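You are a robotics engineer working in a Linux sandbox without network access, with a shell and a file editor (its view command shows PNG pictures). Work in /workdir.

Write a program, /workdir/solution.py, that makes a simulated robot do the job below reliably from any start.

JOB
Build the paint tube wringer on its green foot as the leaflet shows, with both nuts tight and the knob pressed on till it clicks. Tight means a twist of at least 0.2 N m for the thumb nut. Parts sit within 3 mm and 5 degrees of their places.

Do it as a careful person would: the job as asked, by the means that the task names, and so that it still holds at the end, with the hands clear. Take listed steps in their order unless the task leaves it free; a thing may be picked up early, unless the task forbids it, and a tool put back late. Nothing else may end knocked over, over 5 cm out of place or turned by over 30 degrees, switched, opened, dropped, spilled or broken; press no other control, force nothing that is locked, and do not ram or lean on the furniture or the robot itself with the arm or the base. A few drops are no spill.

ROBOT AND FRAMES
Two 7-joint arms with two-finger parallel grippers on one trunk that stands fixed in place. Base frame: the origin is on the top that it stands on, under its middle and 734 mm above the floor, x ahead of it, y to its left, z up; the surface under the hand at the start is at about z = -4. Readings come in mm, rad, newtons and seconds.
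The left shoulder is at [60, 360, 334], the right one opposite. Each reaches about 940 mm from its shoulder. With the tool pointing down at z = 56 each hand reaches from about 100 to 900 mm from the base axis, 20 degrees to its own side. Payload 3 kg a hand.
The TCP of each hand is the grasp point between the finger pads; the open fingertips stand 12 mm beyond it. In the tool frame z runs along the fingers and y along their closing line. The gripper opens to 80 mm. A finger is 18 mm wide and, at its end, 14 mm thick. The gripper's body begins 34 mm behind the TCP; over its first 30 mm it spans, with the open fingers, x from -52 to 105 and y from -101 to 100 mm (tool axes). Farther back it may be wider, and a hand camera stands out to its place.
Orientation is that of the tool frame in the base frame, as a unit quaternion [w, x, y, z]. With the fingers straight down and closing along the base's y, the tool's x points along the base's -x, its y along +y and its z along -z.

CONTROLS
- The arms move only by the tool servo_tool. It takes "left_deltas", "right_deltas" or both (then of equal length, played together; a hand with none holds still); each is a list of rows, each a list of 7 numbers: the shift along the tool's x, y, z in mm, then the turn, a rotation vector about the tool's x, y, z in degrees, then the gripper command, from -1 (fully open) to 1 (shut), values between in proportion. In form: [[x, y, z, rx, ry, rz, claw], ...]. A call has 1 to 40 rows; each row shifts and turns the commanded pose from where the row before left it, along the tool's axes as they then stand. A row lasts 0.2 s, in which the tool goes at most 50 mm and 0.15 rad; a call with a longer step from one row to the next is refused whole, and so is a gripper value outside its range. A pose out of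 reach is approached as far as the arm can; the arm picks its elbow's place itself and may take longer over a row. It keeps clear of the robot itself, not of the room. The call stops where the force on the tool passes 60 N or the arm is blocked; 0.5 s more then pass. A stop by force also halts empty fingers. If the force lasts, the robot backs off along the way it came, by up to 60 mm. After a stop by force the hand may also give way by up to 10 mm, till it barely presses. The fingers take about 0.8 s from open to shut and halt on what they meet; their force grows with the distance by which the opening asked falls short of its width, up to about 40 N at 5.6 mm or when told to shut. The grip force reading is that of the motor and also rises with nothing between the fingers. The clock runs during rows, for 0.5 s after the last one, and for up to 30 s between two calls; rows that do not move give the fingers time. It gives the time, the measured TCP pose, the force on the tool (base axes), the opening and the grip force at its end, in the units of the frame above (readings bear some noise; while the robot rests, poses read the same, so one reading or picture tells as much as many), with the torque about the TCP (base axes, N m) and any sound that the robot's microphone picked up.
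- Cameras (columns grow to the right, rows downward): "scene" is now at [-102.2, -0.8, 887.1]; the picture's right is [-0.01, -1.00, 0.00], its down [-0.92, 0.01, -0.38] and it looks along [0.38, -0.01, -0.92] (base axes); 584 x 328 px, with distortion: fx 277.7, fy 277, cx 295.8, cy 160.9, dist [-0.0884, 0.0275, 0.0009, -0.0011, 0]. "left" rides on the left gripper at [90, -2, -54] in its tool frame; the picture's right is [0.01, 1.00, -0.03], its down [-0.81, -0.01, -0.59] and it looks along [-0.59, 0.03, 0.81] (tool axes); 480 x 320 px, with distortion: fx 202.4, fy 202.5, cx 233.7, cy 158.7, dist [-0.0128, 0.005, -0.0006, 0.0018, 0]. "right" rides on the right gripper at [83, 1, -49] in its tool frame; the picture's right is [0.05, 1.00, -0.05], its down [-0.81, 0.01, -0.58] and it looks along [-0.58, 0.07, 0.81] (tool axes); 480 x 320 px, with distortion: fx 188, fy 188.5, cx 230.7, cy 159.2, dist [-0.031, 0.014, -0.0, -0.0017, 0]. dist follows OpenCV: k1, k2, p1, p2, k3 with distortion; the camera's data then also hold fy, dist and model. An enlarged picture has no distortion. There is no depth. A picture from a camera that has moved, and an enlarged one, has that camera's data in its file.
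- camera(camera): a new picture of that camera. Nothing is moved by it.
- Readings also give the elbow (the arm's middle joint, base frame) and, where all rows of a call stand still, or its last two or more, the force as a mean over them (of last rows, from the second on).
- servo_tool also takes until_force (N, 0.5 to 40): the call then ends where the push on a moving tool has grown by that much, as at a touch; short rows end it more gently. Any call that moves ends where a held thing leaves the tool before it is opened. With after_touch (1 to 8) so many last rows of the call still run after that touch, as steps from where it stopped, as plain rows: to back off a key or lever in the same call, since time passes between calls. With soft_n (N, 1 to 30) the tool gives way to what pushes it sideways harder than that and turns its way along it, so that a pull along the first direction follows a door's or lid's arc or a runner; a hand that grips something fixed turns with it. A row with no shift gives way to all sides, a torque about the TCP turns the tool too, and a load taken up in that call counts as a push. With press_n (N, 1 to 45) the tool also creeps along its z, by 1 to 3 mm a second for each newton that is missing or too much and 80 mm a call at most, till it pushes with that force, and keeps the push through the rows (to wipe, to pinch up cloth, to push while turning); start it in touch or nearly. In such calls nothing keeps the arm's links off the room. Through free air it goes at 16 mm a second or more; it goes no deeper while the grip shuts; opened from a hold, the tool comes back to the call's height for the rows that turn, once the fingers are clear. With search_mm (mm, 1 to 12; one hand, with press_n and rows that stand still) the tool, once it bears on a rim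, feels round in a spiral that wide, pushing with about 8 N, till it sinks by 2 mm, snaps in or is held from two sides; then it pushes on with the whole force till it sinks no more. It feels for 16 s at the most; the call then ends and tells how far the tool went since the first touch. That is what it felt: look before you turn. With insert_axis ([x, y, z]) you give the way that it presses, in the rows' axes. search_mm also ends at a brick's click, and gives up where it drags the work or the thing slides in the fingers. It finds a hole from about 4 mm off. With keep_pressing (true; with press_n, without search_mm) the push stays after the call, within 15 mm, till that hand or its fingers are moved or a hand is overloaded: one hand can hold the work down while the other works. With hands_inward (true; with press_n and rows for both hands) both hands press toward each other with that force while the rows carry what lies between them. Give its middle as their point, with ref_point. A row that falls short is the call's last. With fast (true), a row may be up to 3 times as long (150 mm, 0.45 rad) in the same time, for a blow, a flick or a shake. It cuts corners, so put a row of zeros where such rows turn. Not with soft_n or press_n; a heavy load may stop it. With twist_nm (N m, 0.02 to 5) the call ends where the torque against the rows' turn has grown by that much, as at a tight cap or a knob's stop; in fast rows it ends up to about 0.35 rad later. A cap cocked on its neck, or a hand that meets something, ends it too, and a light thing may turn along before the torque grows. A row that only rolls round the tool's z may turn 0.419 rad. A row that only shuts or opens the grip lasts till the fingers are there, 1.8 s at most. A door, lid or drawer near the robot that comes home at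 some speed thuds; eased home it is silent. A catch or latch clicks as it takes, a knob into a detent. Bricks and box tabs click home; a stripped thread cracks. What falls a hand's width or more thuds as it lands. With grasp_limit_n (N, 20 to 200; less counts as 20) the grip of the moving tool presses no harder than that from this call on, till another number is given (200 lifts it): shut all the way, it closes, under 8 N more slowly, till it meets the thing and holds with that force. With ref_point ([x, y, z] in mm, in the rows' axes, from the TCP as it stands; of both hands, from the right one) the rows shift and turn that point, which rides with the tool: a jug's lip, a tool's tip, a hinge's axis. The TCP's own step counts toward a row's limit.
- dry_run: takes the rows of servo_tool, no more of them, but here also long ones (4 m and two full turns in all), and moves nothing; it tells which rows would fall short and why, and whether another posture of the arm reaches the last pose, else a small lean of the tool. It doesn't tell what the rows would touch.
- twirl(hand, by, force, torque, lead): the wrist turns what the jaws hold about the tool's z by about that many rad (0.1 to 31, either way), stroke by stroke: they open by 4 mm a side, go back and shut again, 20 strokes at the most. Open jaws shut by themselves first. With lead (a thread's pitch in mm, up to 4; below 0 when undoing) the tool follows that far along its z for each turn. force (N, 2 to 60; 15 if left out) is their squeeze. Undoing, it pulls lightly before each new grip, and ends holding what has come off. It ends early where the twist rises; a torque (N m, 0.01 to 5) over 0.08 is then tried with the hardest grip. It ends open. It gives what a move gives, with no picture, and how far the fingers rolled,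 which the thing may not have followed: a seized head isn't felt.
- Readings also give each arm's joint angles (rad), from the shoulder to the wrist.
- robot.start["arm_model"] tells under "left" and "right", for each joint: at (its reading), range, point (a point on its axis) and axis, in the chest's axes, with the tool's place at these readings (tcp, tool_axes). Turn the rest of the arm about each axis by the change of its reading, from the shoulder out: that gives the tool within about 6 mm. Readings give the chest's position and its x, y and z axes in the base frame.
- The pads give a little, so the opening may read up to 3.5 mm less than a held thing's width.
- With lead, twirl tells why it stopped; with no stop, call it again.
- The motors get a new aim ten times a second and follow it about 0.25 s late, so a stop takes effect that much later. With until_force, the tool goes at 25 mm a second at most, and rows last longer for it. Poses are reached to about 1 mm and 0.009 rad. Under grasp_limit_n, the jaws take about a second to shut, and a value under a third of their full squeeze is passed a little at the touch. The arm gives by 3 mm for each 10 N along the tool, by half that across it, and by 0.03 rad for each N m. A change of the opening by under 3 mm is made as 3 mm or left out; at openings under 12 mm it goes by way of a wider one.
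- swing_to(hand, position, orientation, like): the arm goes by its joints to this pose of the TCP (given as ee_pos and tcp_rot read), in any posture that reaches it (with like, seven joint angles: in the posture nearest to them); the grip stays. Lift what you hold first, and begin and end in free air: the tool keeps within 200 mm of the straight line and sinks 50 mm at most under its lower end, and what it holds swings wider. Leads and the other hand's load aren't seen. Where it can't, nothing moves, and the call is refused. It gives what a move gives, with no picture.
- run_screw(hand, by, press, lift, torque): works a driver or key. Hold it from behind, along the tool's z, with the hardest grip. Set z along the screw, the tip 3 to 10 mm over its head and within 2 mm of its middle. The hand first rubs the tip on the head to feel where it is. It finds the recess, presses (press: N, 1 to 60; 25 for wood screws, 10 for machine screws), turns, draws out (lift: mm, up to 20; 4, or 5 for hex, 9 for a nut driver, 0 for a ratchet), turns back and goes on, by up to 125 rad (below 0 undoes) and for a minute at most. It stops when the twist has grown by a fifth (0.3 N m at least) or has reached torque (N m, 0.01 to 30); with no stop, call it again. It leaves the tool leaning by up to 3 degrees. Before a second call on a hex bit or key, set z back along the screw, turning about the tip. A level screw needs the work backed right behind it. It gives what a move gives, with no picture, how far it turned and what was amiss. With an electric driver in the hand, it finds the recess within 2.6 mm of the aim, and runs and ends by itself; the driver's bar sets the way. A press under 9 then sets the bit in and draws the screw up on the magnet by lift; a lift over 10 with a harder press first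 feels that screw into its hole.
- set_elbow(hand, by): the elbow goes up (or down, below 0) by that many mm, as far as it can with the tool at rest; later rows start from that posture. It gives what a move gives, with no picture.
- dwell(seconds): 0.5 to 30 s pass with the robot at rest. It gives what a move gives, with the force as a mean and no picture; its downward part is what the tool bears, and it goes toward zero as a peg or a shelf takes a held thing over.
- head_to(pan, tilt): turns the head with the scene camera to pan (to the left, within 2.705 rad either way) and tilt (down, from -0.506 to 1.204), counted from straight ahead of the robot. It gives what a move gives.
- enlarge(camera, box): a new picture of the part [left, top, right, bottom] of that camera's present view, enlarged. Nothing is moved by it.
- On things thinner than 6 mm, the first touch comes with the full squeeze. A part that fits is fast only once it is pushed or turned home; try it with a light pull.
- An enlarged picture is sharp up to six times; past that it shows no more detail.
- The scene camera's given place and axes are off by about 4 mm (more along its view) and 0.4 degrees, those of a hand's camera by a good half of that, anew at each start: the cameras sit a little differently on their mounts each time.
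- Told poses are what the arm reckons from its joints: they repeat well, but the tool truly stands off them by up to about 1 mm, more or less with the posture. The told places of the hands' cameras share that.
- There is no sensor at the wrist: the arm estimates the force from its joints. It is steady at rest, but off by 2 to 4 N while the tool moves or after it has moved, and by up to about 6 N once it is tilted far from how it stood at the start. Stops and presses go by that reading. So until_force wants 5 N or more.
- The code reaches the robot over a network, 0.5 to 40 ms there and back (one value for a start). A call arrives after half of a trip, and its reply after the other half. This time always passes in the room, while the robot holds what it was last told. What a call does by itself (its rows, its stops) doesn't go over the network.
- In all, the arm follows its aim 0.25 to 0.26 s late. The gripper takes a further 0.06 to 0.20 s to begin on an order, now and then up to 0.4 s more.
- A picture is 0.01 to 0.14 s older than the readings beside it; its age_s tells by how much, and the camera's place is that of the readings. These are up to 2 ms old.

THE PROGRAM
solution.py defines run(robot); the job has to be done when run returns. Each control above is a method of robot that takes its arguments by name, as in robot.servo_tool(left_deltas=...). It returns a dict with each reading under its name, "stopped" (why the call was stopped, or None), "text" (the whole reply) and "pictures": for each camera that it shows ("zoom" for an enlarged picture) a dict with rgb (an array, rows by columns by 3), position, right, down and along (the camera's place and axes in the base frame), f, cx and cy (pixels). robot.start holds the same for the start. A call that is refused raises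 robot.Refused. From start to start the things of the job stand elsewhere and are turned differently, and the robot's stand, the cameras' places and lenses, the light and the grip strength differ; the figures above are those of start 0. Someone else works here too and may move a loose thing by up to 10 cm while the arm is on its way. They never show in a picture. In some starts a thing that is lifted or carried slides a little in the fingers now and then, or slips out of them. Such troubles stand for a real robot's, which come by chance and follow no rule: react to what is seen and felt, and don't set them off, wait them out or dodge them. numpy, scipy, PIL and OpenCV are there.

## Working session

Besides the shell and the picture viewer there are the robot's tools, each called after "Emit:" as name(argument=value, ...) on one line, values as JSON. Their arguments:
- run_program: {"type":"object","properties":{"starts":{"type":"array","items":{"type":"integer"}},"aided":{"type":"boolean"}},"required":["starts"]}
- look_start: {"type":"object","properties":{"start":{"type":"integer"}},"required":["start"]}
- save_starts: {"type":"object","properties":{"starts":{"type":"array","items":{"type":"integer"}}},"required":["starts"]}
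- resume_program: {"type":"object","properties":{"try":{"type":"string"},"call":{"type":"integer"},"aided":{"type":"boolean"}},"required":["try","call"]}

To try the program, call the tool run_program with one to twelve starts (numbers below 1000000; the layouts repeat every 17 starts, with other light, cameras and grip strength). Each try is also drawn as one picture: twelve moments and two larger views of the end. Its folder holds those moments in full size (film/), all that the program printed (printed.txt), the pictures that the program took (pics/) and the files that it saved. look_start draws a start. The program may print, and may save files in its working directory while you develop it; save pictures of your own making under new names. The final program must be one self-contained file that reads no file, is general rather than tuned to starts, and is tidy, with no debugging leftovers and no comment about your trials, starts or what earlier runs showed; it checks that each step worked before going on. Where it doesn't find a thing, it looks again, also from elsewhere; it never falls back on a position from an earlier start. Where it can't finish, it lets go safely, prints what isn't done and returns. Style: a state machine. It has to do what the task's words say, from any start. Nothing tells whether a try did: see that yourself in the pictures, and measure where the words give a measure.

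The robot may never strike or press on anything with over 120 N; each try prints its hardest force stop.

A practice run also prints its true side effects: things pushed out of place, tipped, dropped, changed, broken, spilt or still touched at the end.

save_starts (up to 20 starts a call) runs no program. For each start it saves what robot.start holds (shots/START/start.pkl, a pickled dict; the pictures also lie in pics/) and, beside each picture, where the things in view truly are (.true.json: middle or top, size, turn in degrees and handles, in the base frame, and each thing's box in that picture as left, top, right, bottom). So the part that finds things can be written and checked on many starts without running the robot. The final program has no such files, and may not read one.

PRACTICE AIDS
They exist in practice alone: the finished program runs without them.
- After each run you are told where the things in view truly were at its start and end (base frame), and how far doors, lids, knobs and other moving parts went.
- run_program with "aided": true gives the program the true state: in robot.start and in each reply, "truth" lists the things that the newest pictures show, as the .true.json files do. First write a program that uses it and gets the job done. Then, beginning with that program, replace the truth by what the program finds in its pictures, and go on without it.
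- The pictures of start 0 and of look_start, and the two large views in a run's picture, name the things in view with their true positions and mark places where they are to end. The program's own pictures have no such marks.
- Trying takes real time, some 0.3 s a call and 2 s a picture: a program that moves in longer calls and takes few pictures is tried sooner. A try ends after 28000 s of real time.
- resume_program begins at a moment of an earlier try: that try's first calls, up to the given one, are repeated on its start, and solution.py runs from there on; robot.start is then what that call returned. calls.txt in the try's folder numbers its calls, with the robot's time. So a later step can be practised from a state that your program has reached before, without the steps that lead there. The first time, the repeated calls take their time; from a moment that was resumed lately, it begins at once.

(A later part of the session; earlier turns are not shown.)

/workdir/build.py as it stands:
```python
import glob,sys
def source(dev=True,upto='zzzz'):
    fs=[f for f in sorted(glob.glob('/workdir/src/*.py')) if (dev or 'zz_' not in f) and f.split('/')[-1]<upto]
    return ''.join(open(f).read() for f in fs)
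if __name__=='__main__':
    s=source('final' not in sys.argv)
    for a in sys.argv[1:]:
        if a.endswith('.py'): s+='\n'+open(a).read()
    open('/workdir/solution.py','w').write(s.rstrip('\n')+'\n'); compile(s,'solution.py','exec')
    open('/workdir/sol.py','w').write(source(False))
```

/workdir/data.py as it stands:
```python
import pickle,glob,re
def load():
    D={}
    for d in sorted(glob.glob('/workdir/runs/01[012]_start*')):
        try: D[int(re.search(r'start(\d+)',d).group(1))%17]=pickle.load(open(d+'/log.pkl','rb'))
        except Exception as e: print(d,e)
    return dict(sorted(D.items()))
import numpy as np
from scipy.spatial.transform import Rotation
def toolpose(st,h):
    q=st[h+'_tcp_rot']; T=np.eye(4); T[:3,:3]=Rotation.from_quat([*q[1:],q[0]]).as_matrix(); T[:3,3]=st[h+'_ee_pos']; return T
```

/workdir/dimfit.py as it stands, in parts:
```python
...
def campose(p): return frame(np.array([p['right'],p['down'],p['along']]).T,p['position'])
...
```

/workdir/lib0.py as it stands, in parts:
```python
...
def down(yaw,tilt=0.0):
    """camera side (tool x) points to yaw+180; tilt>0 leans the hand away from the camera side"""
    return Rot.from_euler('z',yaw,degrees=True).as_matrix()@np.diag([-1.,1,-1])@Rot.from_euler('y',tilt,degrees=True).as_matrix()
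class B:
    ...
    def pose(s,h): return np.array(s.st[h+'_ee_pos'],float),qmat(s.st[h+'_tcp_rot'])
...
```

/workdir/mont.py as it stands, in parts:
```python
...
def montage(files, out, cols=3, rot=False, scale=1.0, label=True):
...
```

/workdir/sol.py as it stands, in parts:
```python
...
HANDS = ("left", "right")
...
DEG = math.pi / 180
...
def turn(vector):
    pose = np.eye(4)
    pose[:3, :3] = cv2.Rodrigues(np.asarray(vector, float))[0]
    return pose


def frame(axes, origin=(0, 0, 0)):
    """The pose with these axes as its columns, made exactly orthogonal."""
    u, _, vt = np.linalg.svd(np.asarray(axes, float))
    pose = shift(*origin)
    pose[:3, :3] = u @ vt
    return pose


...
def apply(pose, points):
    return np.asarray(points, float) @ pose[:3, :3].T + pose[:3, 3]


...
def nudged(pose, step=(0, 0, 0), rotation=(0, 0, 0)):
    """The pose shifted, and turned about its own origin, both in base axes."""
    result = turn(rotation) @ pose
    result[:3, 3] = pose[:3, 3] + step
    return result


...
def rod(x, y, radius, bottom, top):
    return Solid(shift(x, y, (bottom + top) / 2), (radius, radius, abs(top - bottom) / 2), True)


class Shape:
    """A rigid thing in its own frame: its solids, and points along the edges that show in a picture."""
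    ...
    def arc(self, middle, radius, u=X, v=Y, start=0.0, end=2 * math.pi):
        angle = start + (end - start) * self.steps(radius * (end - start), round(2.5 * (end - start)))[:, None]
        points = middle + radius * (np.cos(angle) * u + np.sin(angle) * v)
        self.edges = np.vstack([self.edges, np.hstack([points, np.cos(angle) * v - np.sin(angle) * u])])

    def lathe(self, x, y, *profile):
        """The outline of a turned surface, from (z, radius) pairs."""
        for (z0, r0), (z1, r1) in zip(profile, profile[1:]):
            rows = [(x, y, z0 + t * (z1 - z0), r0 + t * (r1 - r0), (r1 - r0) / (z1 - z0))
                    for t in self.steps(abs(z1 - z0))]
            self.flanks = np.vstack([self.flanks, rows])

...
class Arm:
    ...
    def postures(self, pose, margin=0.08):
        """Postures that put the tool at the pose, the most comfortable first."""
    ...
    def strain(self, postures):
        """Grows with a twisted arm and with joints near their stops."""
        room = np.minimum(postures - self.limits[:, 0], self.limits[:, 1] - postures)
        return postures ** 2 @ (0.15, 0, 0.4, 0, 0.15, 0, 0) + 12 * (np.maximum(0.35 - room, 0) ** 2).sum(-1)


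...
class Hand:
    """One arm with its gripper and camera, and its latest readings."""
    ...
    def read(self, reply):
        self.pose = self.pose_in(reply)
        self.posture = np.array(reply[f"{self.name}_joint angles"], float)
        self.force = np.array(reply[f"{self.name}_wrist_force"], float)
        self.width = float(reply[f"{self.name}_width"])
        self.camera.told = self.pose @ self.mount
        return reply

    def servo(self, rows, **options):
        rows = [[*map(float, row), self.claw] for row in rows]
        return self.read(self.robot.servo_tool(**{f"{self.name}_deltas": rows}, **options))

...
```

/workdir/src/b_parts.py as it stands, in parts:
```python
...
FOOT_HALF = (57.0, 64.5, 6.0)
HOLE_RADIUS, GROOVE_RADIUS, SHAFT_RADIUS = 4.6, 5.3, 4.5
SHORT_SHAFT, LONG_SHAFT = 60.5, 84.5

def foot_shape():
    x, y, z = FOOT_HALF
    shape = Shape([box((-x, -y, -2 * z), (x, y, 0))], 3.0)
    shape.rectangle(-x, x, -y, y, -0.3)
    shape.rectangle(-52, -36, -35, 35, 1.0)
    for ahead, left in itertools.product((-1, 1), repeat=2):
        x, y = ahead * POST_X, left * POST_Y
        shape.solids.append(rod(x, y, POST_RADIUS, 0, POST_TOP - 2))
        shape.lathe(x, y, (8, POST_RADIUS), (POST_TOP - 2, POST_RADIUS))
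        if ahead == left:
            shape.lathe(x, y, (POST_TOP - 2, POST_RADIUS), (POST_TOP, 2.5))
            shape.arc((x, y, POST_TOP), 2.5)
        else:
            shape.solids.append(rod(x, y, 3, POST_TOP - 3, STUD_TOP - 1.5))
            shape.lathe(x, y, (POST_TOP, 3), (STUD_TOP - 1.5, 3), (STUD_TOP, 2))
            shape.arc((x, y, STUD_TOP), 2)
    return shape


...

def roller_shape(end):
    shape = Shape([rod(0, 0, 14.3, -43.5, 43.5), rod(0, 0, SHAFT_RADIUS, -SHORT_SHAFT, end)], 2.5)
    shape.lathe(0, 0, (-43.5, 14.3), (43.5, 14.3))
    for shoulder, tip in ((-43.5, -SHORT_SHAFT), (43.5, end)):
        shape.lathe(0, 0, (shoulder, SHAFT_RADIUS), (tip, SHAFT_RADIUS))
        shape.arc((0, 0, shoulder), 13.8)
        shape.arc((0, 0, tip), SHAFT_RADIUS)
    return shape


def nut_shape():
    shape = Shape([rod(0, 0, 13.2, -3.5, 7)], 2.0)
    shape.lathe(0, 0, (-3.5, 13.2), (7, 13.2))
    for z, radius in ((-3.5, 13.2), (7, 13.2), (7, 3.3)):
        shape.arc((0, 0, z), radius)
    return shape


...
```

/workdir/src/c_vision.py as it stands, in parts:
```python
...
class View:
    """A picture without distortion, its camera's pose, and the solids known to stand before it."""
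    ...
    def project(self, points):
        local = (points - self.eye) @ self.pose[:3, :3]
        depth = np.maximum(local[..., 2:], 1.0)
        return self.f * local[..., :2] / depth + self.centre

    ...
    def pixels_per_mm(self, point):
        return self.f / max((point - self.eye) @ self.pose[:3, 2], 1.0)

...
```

View /tmp/a.png

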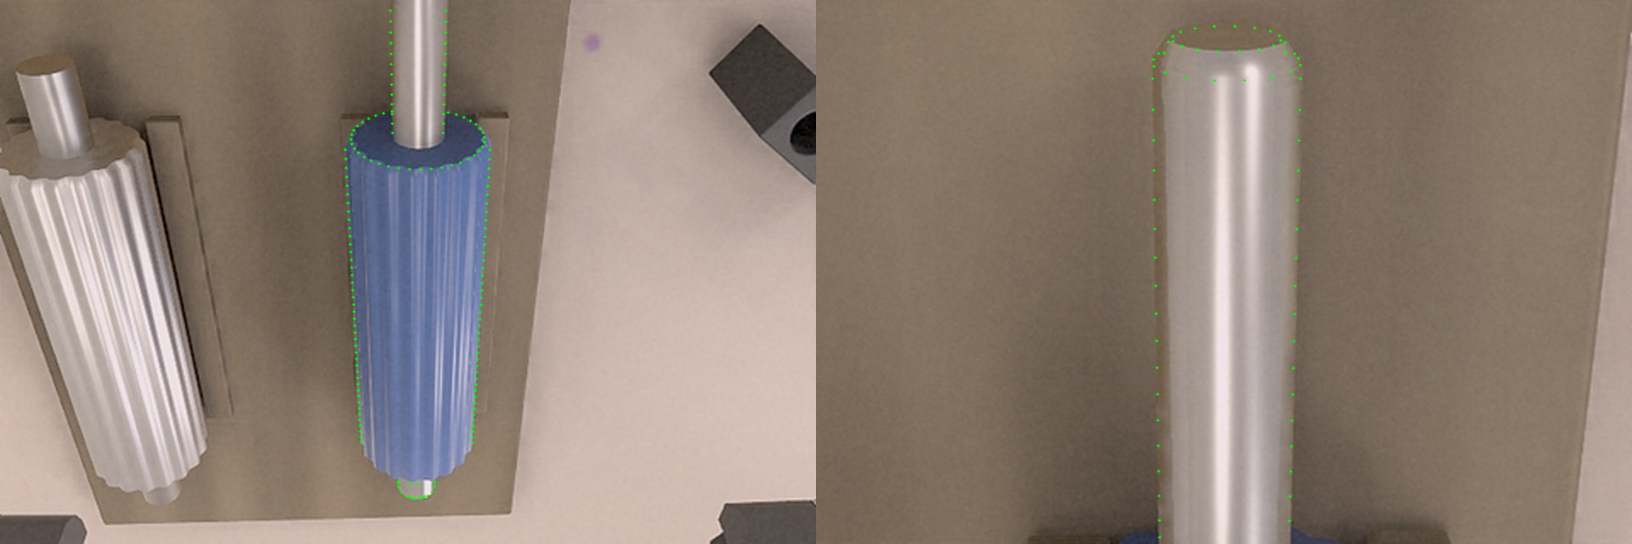

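```bash
cd /workdir; python3 - <<'E'
s=open('/workdir/src/b_parts.py').read()
s=s.replace("4.6, 5.3, 4.5\nSHORT_SHAFT, LONG_SHAFT = 60.5, 84.5","4.6, 5.4, 5.0\nSHORT_SHAFT, LONG_SHAFT = 60.0, 84.0")
a=s.index('def roller_shape'); b=s.index('def nut_shape')
s=s[:a]+'''def roller_shape(end, chamfer):
    shape = Shape([rod(0, 0, 13.7, -43, 43), rod(0, 0, SHAFT_RADIUS, -SHORT_SHAFT, end - chamfer)], 2.5)
    shape.lathe(0, 0, (-43, 14), (43, 14))
    for shoulder, tip, cut in ((-43, -SHORT_SHAFT, 0), (43, end, chamfer)):
        shape.lathe(0, 0, (shoulder, SHAFT_RADIUS), (tip - cut, SHAFT_RADIUS))
        shape.arc((0, 0, shoulder), 13.6)
        shape.arc((0, 0, tip), SHAFT_RADIUS - cut)
    return shape


'''+s[b:]
s=s.replace("-35, 35, 1.0)","-35, 35, 0.7)")
open('/workdir/src/b_parts.py','w').write(s)
E
cat > t3.py <<'E'
def run(robot):
    import sys,time,pickle; sys.path.insert(0,'/workdir')
    from lib0 import down
    np.set_printoptions(precision=2,suppress=True,linewidth=160)
    H={h:Hand(robot,h) for h in HANDS}
    for h in H.values(): h.swing(np.array([-0.7,-0.8,0,2.5,0,1.44,-0.5]))
    h=H['right']; rng=np.random.default_rng(0)
    def swing(T,w=.05):
        q=h.arm.postures(T); q=q[np.argmin(h.arm.strain(q)+w*((q-h.posture)**2).sum(1))]; return h.swing(q)
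    R={}
    for i in range(8):
      T=frame(down(rng.uniform(-100,100)),(rng.uniform(300,370),rng.uniform(-150,50),200))
      e=lambda dz:h.pose[:3,3]-T[:3,3]+[0,0,dz]
      for mode in ('swing','rel','relslow'):
        swing(nudged(T,rng.uniform(-50,50,3)+[0,0,60])); swing(T); r=[e(0)]; last=0
        for dz in (12,15,20):
            if mode=='swing': swing(nudged(T,-dz*Z),50)
            else:
                n=int(np.ceil((dz-last)/(6 if mode=='rel' else 1))); h.servo([[0,0,(dz-last)/n,0,0,0]]*n); last=dz
            r.append(e(dz))
        h.read(robot.dwell(seconds=2)); r.append(e(dz))
        R.setdefault(mode,[]).append(r)
    for m,r in R.items():
        r=np.array(r); print(m,'rms lateral',np.sqrt((r[...,:2]**2).sum(2).mean(0)),'max',np.linalg.norm(r[...,:2],axis=2).max(0),'z',r[...,2].mean(0)); print(r[:4,:,:2].reshape(4,-1))
E
python3 build.py t3.py
```

```text
(no output)
```

Emit:
run_program(starts=[0], aided=true)

```text
start 0: the program ran to its end; ended at 211 s after 146 calls; force stops 0; side effects: none; picture: runs/014_start0/film.png
truly, at the start (base frame, mm): brass saddle middle [399.0, -136.0, 11.0], turned -42.0 degrees; brass saddle middle [80.0, 152.0, 11.0], turned 47.0 degrees; spacer block middle [303.0, 283.0, 11.0], turned 25.0 degrees; spacer block middle [251.0, -183.0, 11.0], turned -107.0 degrees; top block middle [287.0, 101.0, 6.0], turned 166.0 degrees; top block middle [422.0, -2.0, 6.0], turned 58.0 degrees; drive roller middle [386.0, 268.0, 17.0], turned 153.0 degrees; top roller middle [449.0, 251.0, 17.0], turned -27.0 degrees; bridge plate middle [432.0, -255.0, 18.0], turned -89.0 degrees; thumb nut middle [127.0, -212.0, 3.0], turned -162.0 degrees; thumb nut middle [270.0, -281.0, 3.0],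 turned -48.0 degrees; winding knob middle [401.0, -366.0, 24.0], turned 29.0 degrees; leaflet middle [616.0, 30.0, 129.0], turned -91.0 degrees; roller board middle [419.0, 266.0, 2.0], turned -117.0 degrees; bridge board middle [402.0, -292.0, 5.0], turned -89.0 degrees
truly, at the end (base frame, mm): brass saddle middle [399.0, -136.0, 11.0], turned -42.0 degrees; brass saddle middle [80.0, 152.0, 11.0], turned 47.0 degrees; spacer block middle [303.0, 283.0, 11.0], turned 25.0 degrees; spacer block middle [251.0, -183.0, 11.0], turned -107.0 degrees; top block middle [287.0, 101.0, 6.0], turned 166.0 degrees; top block middle [422.0, -2.0, 6.0], turned 58.0 degrees; drive roller middle [386.0, 268.0, 17.0], turned 153.0 degrees; top roller middle [449.0, 251.0, 17.0], turned -27.0 degrees; bridge plate middle [432.0, -255.0, 18.0], turned -89.0 degrees; thumb nut middle [127.0, -212.0, 3.0], turned -162.0 degrees; thumb nut middle [270.0, -281.0, 3.0], turned -48.0 degrees; winding knob middle [401.0, -366.0, 24.0], turned 29.0 degrees; leaflet middle [616.0, 30.0, 129.0], turned -91.0 degrees; roller board middle [419.0, 266.0, 2.0], turned -117.0 degrees; bridge board middle [402.0, -292.0, 5.0], turned -89.0 degrees; steel cup middle [315.0, 528.0, 11.0], turned -86.0 degrees
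swing rms lateral [0.43 0.27 0.29 0.3  0.26] max [0.63 0.4  0.53 0.53 0.46] z [ 0.11  0.03 -0.01 -0.11  0.  ]
[[-0.19  0.01  0.21  0.01  0.11  0.01  0.01 -0.09  0.01  0.01]
 [-0.25 -0.03  0.15  0.37  0.25  0.47  0.05  0.07  0.05  0.17]
 [-0.46 -0.14  0.04  0.06 -0.06  0.26  0.04  0.06  0.04  0.06]
 [-0.16 -0.61  0.24 -0.21  0.14 -0.31  0.34  0.09  0.24  0.09]]
rel rms lateral [0.37 0.35 0.36 0.33 0.31] max [0.51 0.58 0.55 0.52 0.52] z [-0.01 -0.18 -0.2   0.02  0.11]
[[ 0.41 -0.29  0.11  0.11  0.11  0.21  0.31  0.01  0.31  0.11]
 [ 0.45 -0.03  0.45  0.37  0.25  0.47  0.15 -0.23  0.15  0.17]
 [-0.26  0.36 -0.06  0.46 -0.06 -0.54  0.14 -0.14  0.14 -0.04]
 [-0.16  0.09  0.04  0.19  0.04  0.39  0.24 -0.21  0.04  0.19]]
relslow rms lateral [0.47 0.41 0.33 0.29 0.3 ] max [0.63 0.65 0.49 0.43 0.49] z [-0.18 -0.01  0.14 -0.04  0.09]
[[-0.09  0.21  0.21  0.21  0.41  0.01  0.31  0.11  0.21  0.11]
 [ 0.35 -0.23  0.65 -0.03  0.15 -0.13  0.15 -0.03  0.25  0.07]
 [-0.36  0.26  0.14  0.36 -0.16  0.36  0.14  0.26  0.14  0.26]
 [-0.56  0.29  0.04  0.19  0.24  0.09  0.14 -0.01  0.14 -0.01]]
```

```bash
cd /workdir
cat > /tmp/g.py <<'E'
from data import *; from dimfit import *
D=load(); ims=[]
for k,d in D.items():
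    es=[e for e in d['log'] if e['tag']=='tile']; F=d['F']
    xs=np.arange(760,-120,-2.5); ys=F[1]+np.arange(700,-600,-2.5)
    G=np.stack(np.meshgrid(xs,ys,[0],indexing='ij'),-1)[:,:,0]; out=np.zeros(G.shape,np.uint8)
    for e in (es[0],es[2],es[1]):
        v=View(e['pic'],campose(e['pic'])); u=v.project(G).astype(np.float32); m=((u>0)&(u<v.size-1)).all(-1)
        out[m]=cv2.remap(v.rgb,u,None,cv2.INTER_LINEAR)[m][:,::-1]
    cv2.putText(out,str(k),(4,20),0,.7,(0,255,255),2); ims.append(out)
montage(ims[:9],'/tmp/a.png',3); montage(ims[9:],'/tmp/b.png',3)
E
python3 - < /tmp/g.py
```

```text
(no output)
```

View /tmp/a.png

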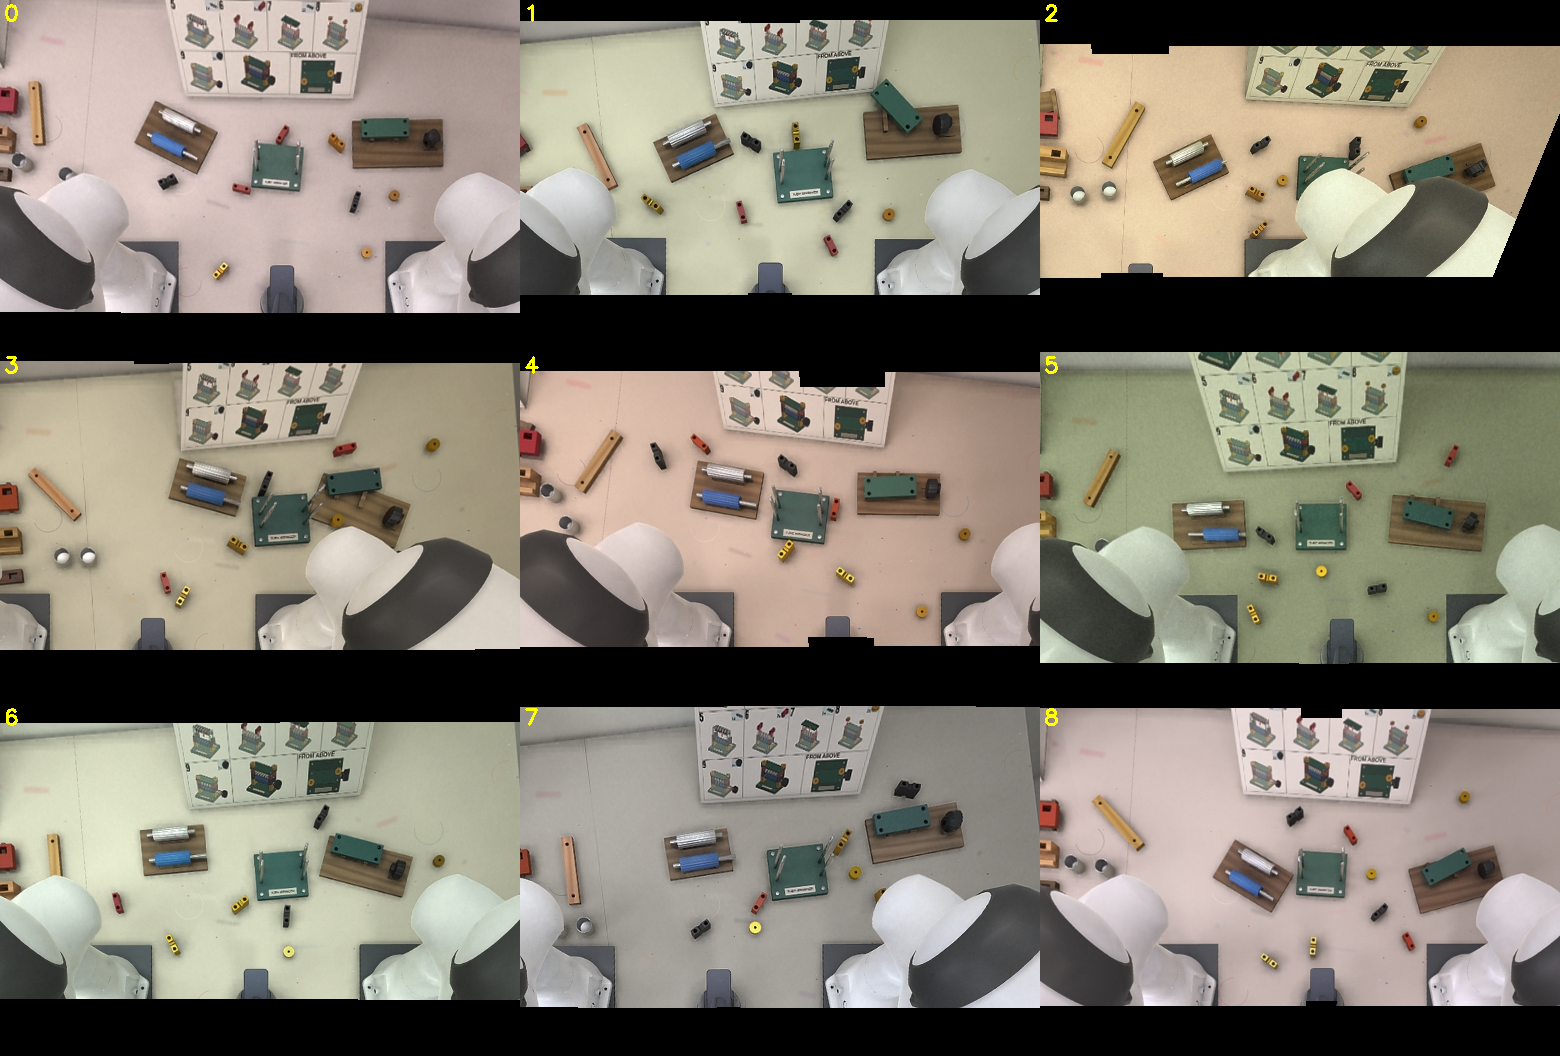

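View /tmp/b.png

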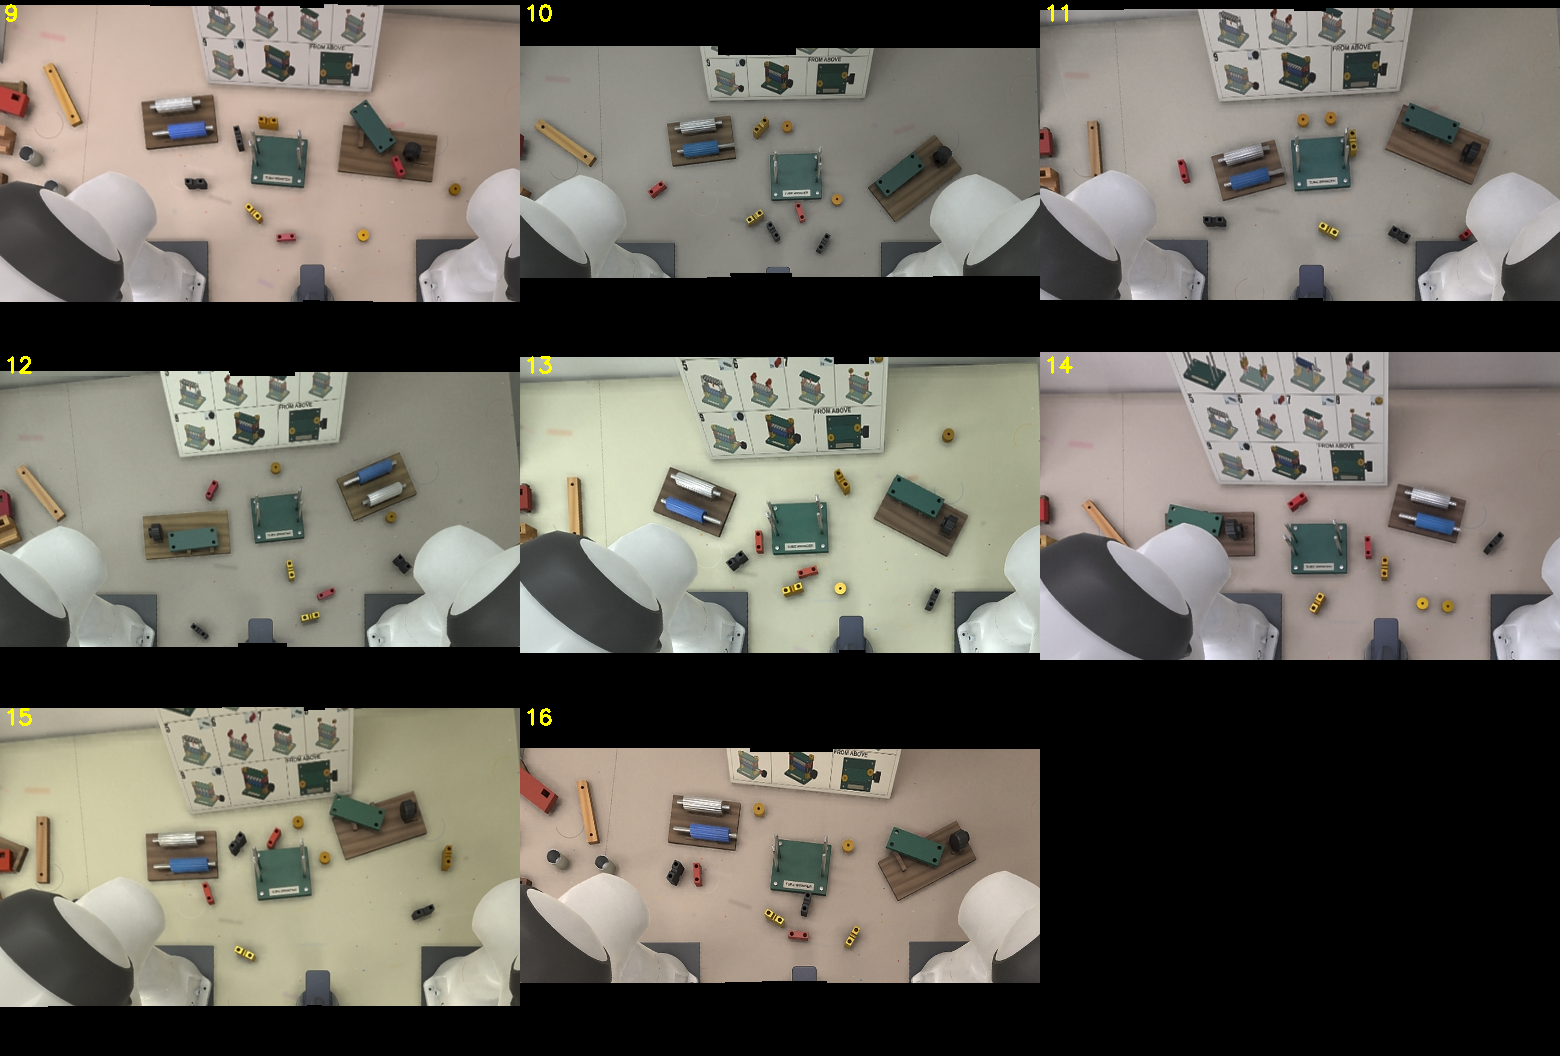

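```bash
cd /workdir; cat > /tmp/g.py <<'E'
from data import *; from dimfit import *
D=load(); ba=pickle.load(open('footba.pkl','rb')); R={}
def norm(rgb):
    im=cv2.GaussianBlur(rgb.astype(np.float32),(0,0),1)+2; l=im.mean(2); a,b=np.percentile(l,(50,85)); return im/np.median(im[(l>=a)&(l<=b)],0)
for k,d in D.items():
    for e in d['log']:
        if e['tag'] not in('tile','high'): continue
        v=View(e['pic'],campose(e['pic'])); im=norm(v.rgb)
        ts=d['truth']+([dict(name='foot',centre=ba[k]['pose'][:3,3],size=[30]*3)] if k in ba else [])
        for t in ts:
            c=np.array(t['centre'],float)
            if 'board' in t['name']:
                if 'roller' not in t['name']: continue
                c=c+apply(turn(t['yaw']*DEG*Z),(70,0,0))
            if e['tag']=='tile' and c[0]<370 and abs(c[1])>330: continue
            u=v.project(c); r=int(v.pixels_per_mm(c)*7)+1
            if ((u>15)&(u<v.size-15)).all() and (e['tag']=='tile' or u[1]<200):
                x,y=u.astype(int); p=im[y-r:y+r+1,x-r:x+r+1].reshape(-1,3)
                R.setdefault((t['name'],e['tag']),[]).append(np.median(np.c_[np.log(p[:,0]/p[:,1]),np.log(p[:,2]/p[:,1]),p.max(1)],0))
for n,r in sorted(R.items()):
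    if len(r)>4: print('%-28s'%str(n),len(r),*['%s %s'%(a,np.percentile(np.array(r)[:,i],(0,10,50,90,100))) for i,a in enumerate(('r/g','b/g','max'))])
E
python3 - < /tmp/g.py
```

```text
('brass saddle', 'high')     36 r/g [0.05 0.13 0.22 0.3  0.36] b/g [-1.41 -1.18 -0.86 -0.56 -0.21] max [0.55 0.59 0.66 0.83 0.86]
('brass saddle', 'tile')     55 r/g [0.03 0.07 0.13 0.26 0.35] b/g [-1.35 -0.93 -0.69 -0.44 -0.31] max [0.57 0.6  0.75 0.91 1.1 ]
('bridge plate', 'high')     33 r/g [-0.59 -0.49 -0.44 -0.33 -0.27] b/g [-0.12 -0.07  0.01  0.04  0.1 ] max [0.3  0.42 0.47 0.62 0.67]
('bridge plate', 'tile')     29 r/g [-0.49 -0.47 -0.42 -0.34 -0.3 ] b/g [-0.12 -0.06  0.01  0.04  0.09] max [0.43 0.45 0.49 0.58 0.67]
('drive roller', 'high')     32 r/g [-0.67 -0.56 -0.44 -0.33 -0.31] b/g [0.36 0.41 0.49 0.59 0.69] max [0.76 0.82 0.96 1.19 1.23]
('drive roller', 'tile')     31 r/g [-0.6  -0.54 -0.46 -0.4  -0.34] b/g [0.37 0.44 0.48 0.57 0.62] max [0.77 0.87 0.98 1.15 1.33]
('foot', 'high')             31 r/g [-0.46 -0.38 -0.32 -0.27 -0.24] b/g [-0.07 -0.03  0.02  0.05  0.06] max [0.37 0.49 0.53 0.59 0.68]
('foot', 'tile')             25 r/g [-0.44 -0.42 -0.36 -0.31 -0.3 ] b/g [-0.07 -0.06 -0.    0.05  0.06] max [0.45 0.49 0.54 0.59 0.7 ]
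('head rail', 'tile')        7 r/g [0.12 0.13 0.2  0.2  0.2 ] b/g [-0.51 -0.5  -0.29 -0.25 -0.24] max [0.84 0.85 0.98 1.05 1.06]
('leaflet', 'tile')          6 r/g [-0.05 -0.04 -0.01  0.04  0.05] b/g [-0.04 -0.03 -0.01  0.03  0.05] max [0.94 0.94 1.   1.13 1.17]
('roller board', 'high')     33 r/g [0.1  0.11 0.14 0.18 0.21] b/g [-0.33 -0.21 -0.14 -0.08 -0.05] max [0.34 0.46 0.55 0.6  0.67]
('roller board', 'tile')     32 r/g [0.03 0.09 0.14 0.17 0.19] b/g [-0.23 -0.21 -0.13 -0.06  0.07] max [0.47 0.49 0.54 0.65 0.77]
('spacer block', 'high')     39 r/g [-0.07 -0.05 -0.03 -0.01  0.03] b/g [-0.03  0.    0.05  0.08  0.13] max [0.1  0.23 0.31 0.42 0.49]
('spacer block', 'tile')     56 r/g [-0.09 -0.05 -0.02 -0.    0.01] b/g [-0.04  0.01  0.05  0.09  0.11] max [0.21 0.24 0.3  0.4  0.48]
('thumb nut', 'high')        41 r/g [-0.02  0.17  0.25  0.31  0.34] b/g [-1.54 -1.39 -0.85 -0.65 -0.33] max [0.54 0.61 0.82 1.08 1.14]
('thumb nut', 'tile')        46 r/g [0.01 0.12 0.21 0.29 0.34] b/g [-1.38 -1.3  -0.82 -0.56 -0.18] max [0.6  0.64 0.87 1.27 1.42]
('top block', 'high')        44 r/g [0.46 0.54 0.7  1.07 1.19] b/g [-0.24 -0.19 -0.01  0.15  0.24] max [0.41 0.58 0.74 0.9  0.98]
('top block', 'tile')        51 r/g [0.27 0.48 0.67 0.88 0.99] b/g [-0.26 -0.21 -0.02  0.13  0.2 ] max [0.59 0.69 0.79 0.93 1.12]
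('top roller', 'high')       33 r/g [-0.09 -0.07 -0.03 -0.    0.02] b/g [-0.01  0.04  0.08  0.12  0.15] max [0.94 1.02 1.24 1.4  1.5 ]
('top roller', 'tile')       32 r/g [-0.1  -0.09 -0.04 -0.01  0.01] b/g [0.01 0.04 0.08 0.11 0.13] max [0.9  1.05 1.19 1.27 1.37]
('winding knob', 'high')     29 r/g [-0.08 -0.06 -0.01  0.02  0.06] b/g [0.02 0.03 0.07 0.11 0.14] max [0.11 0.17 0.22 0.28 0.29]
('winding knob', 'tile')     20 r/g [-0.06 -0.04 -0.02  0.01  0.02] b/g [0.02 0.03 0.07 0.11 0.12] max [0.19 0.22 0.28 0.36 0.38]
```

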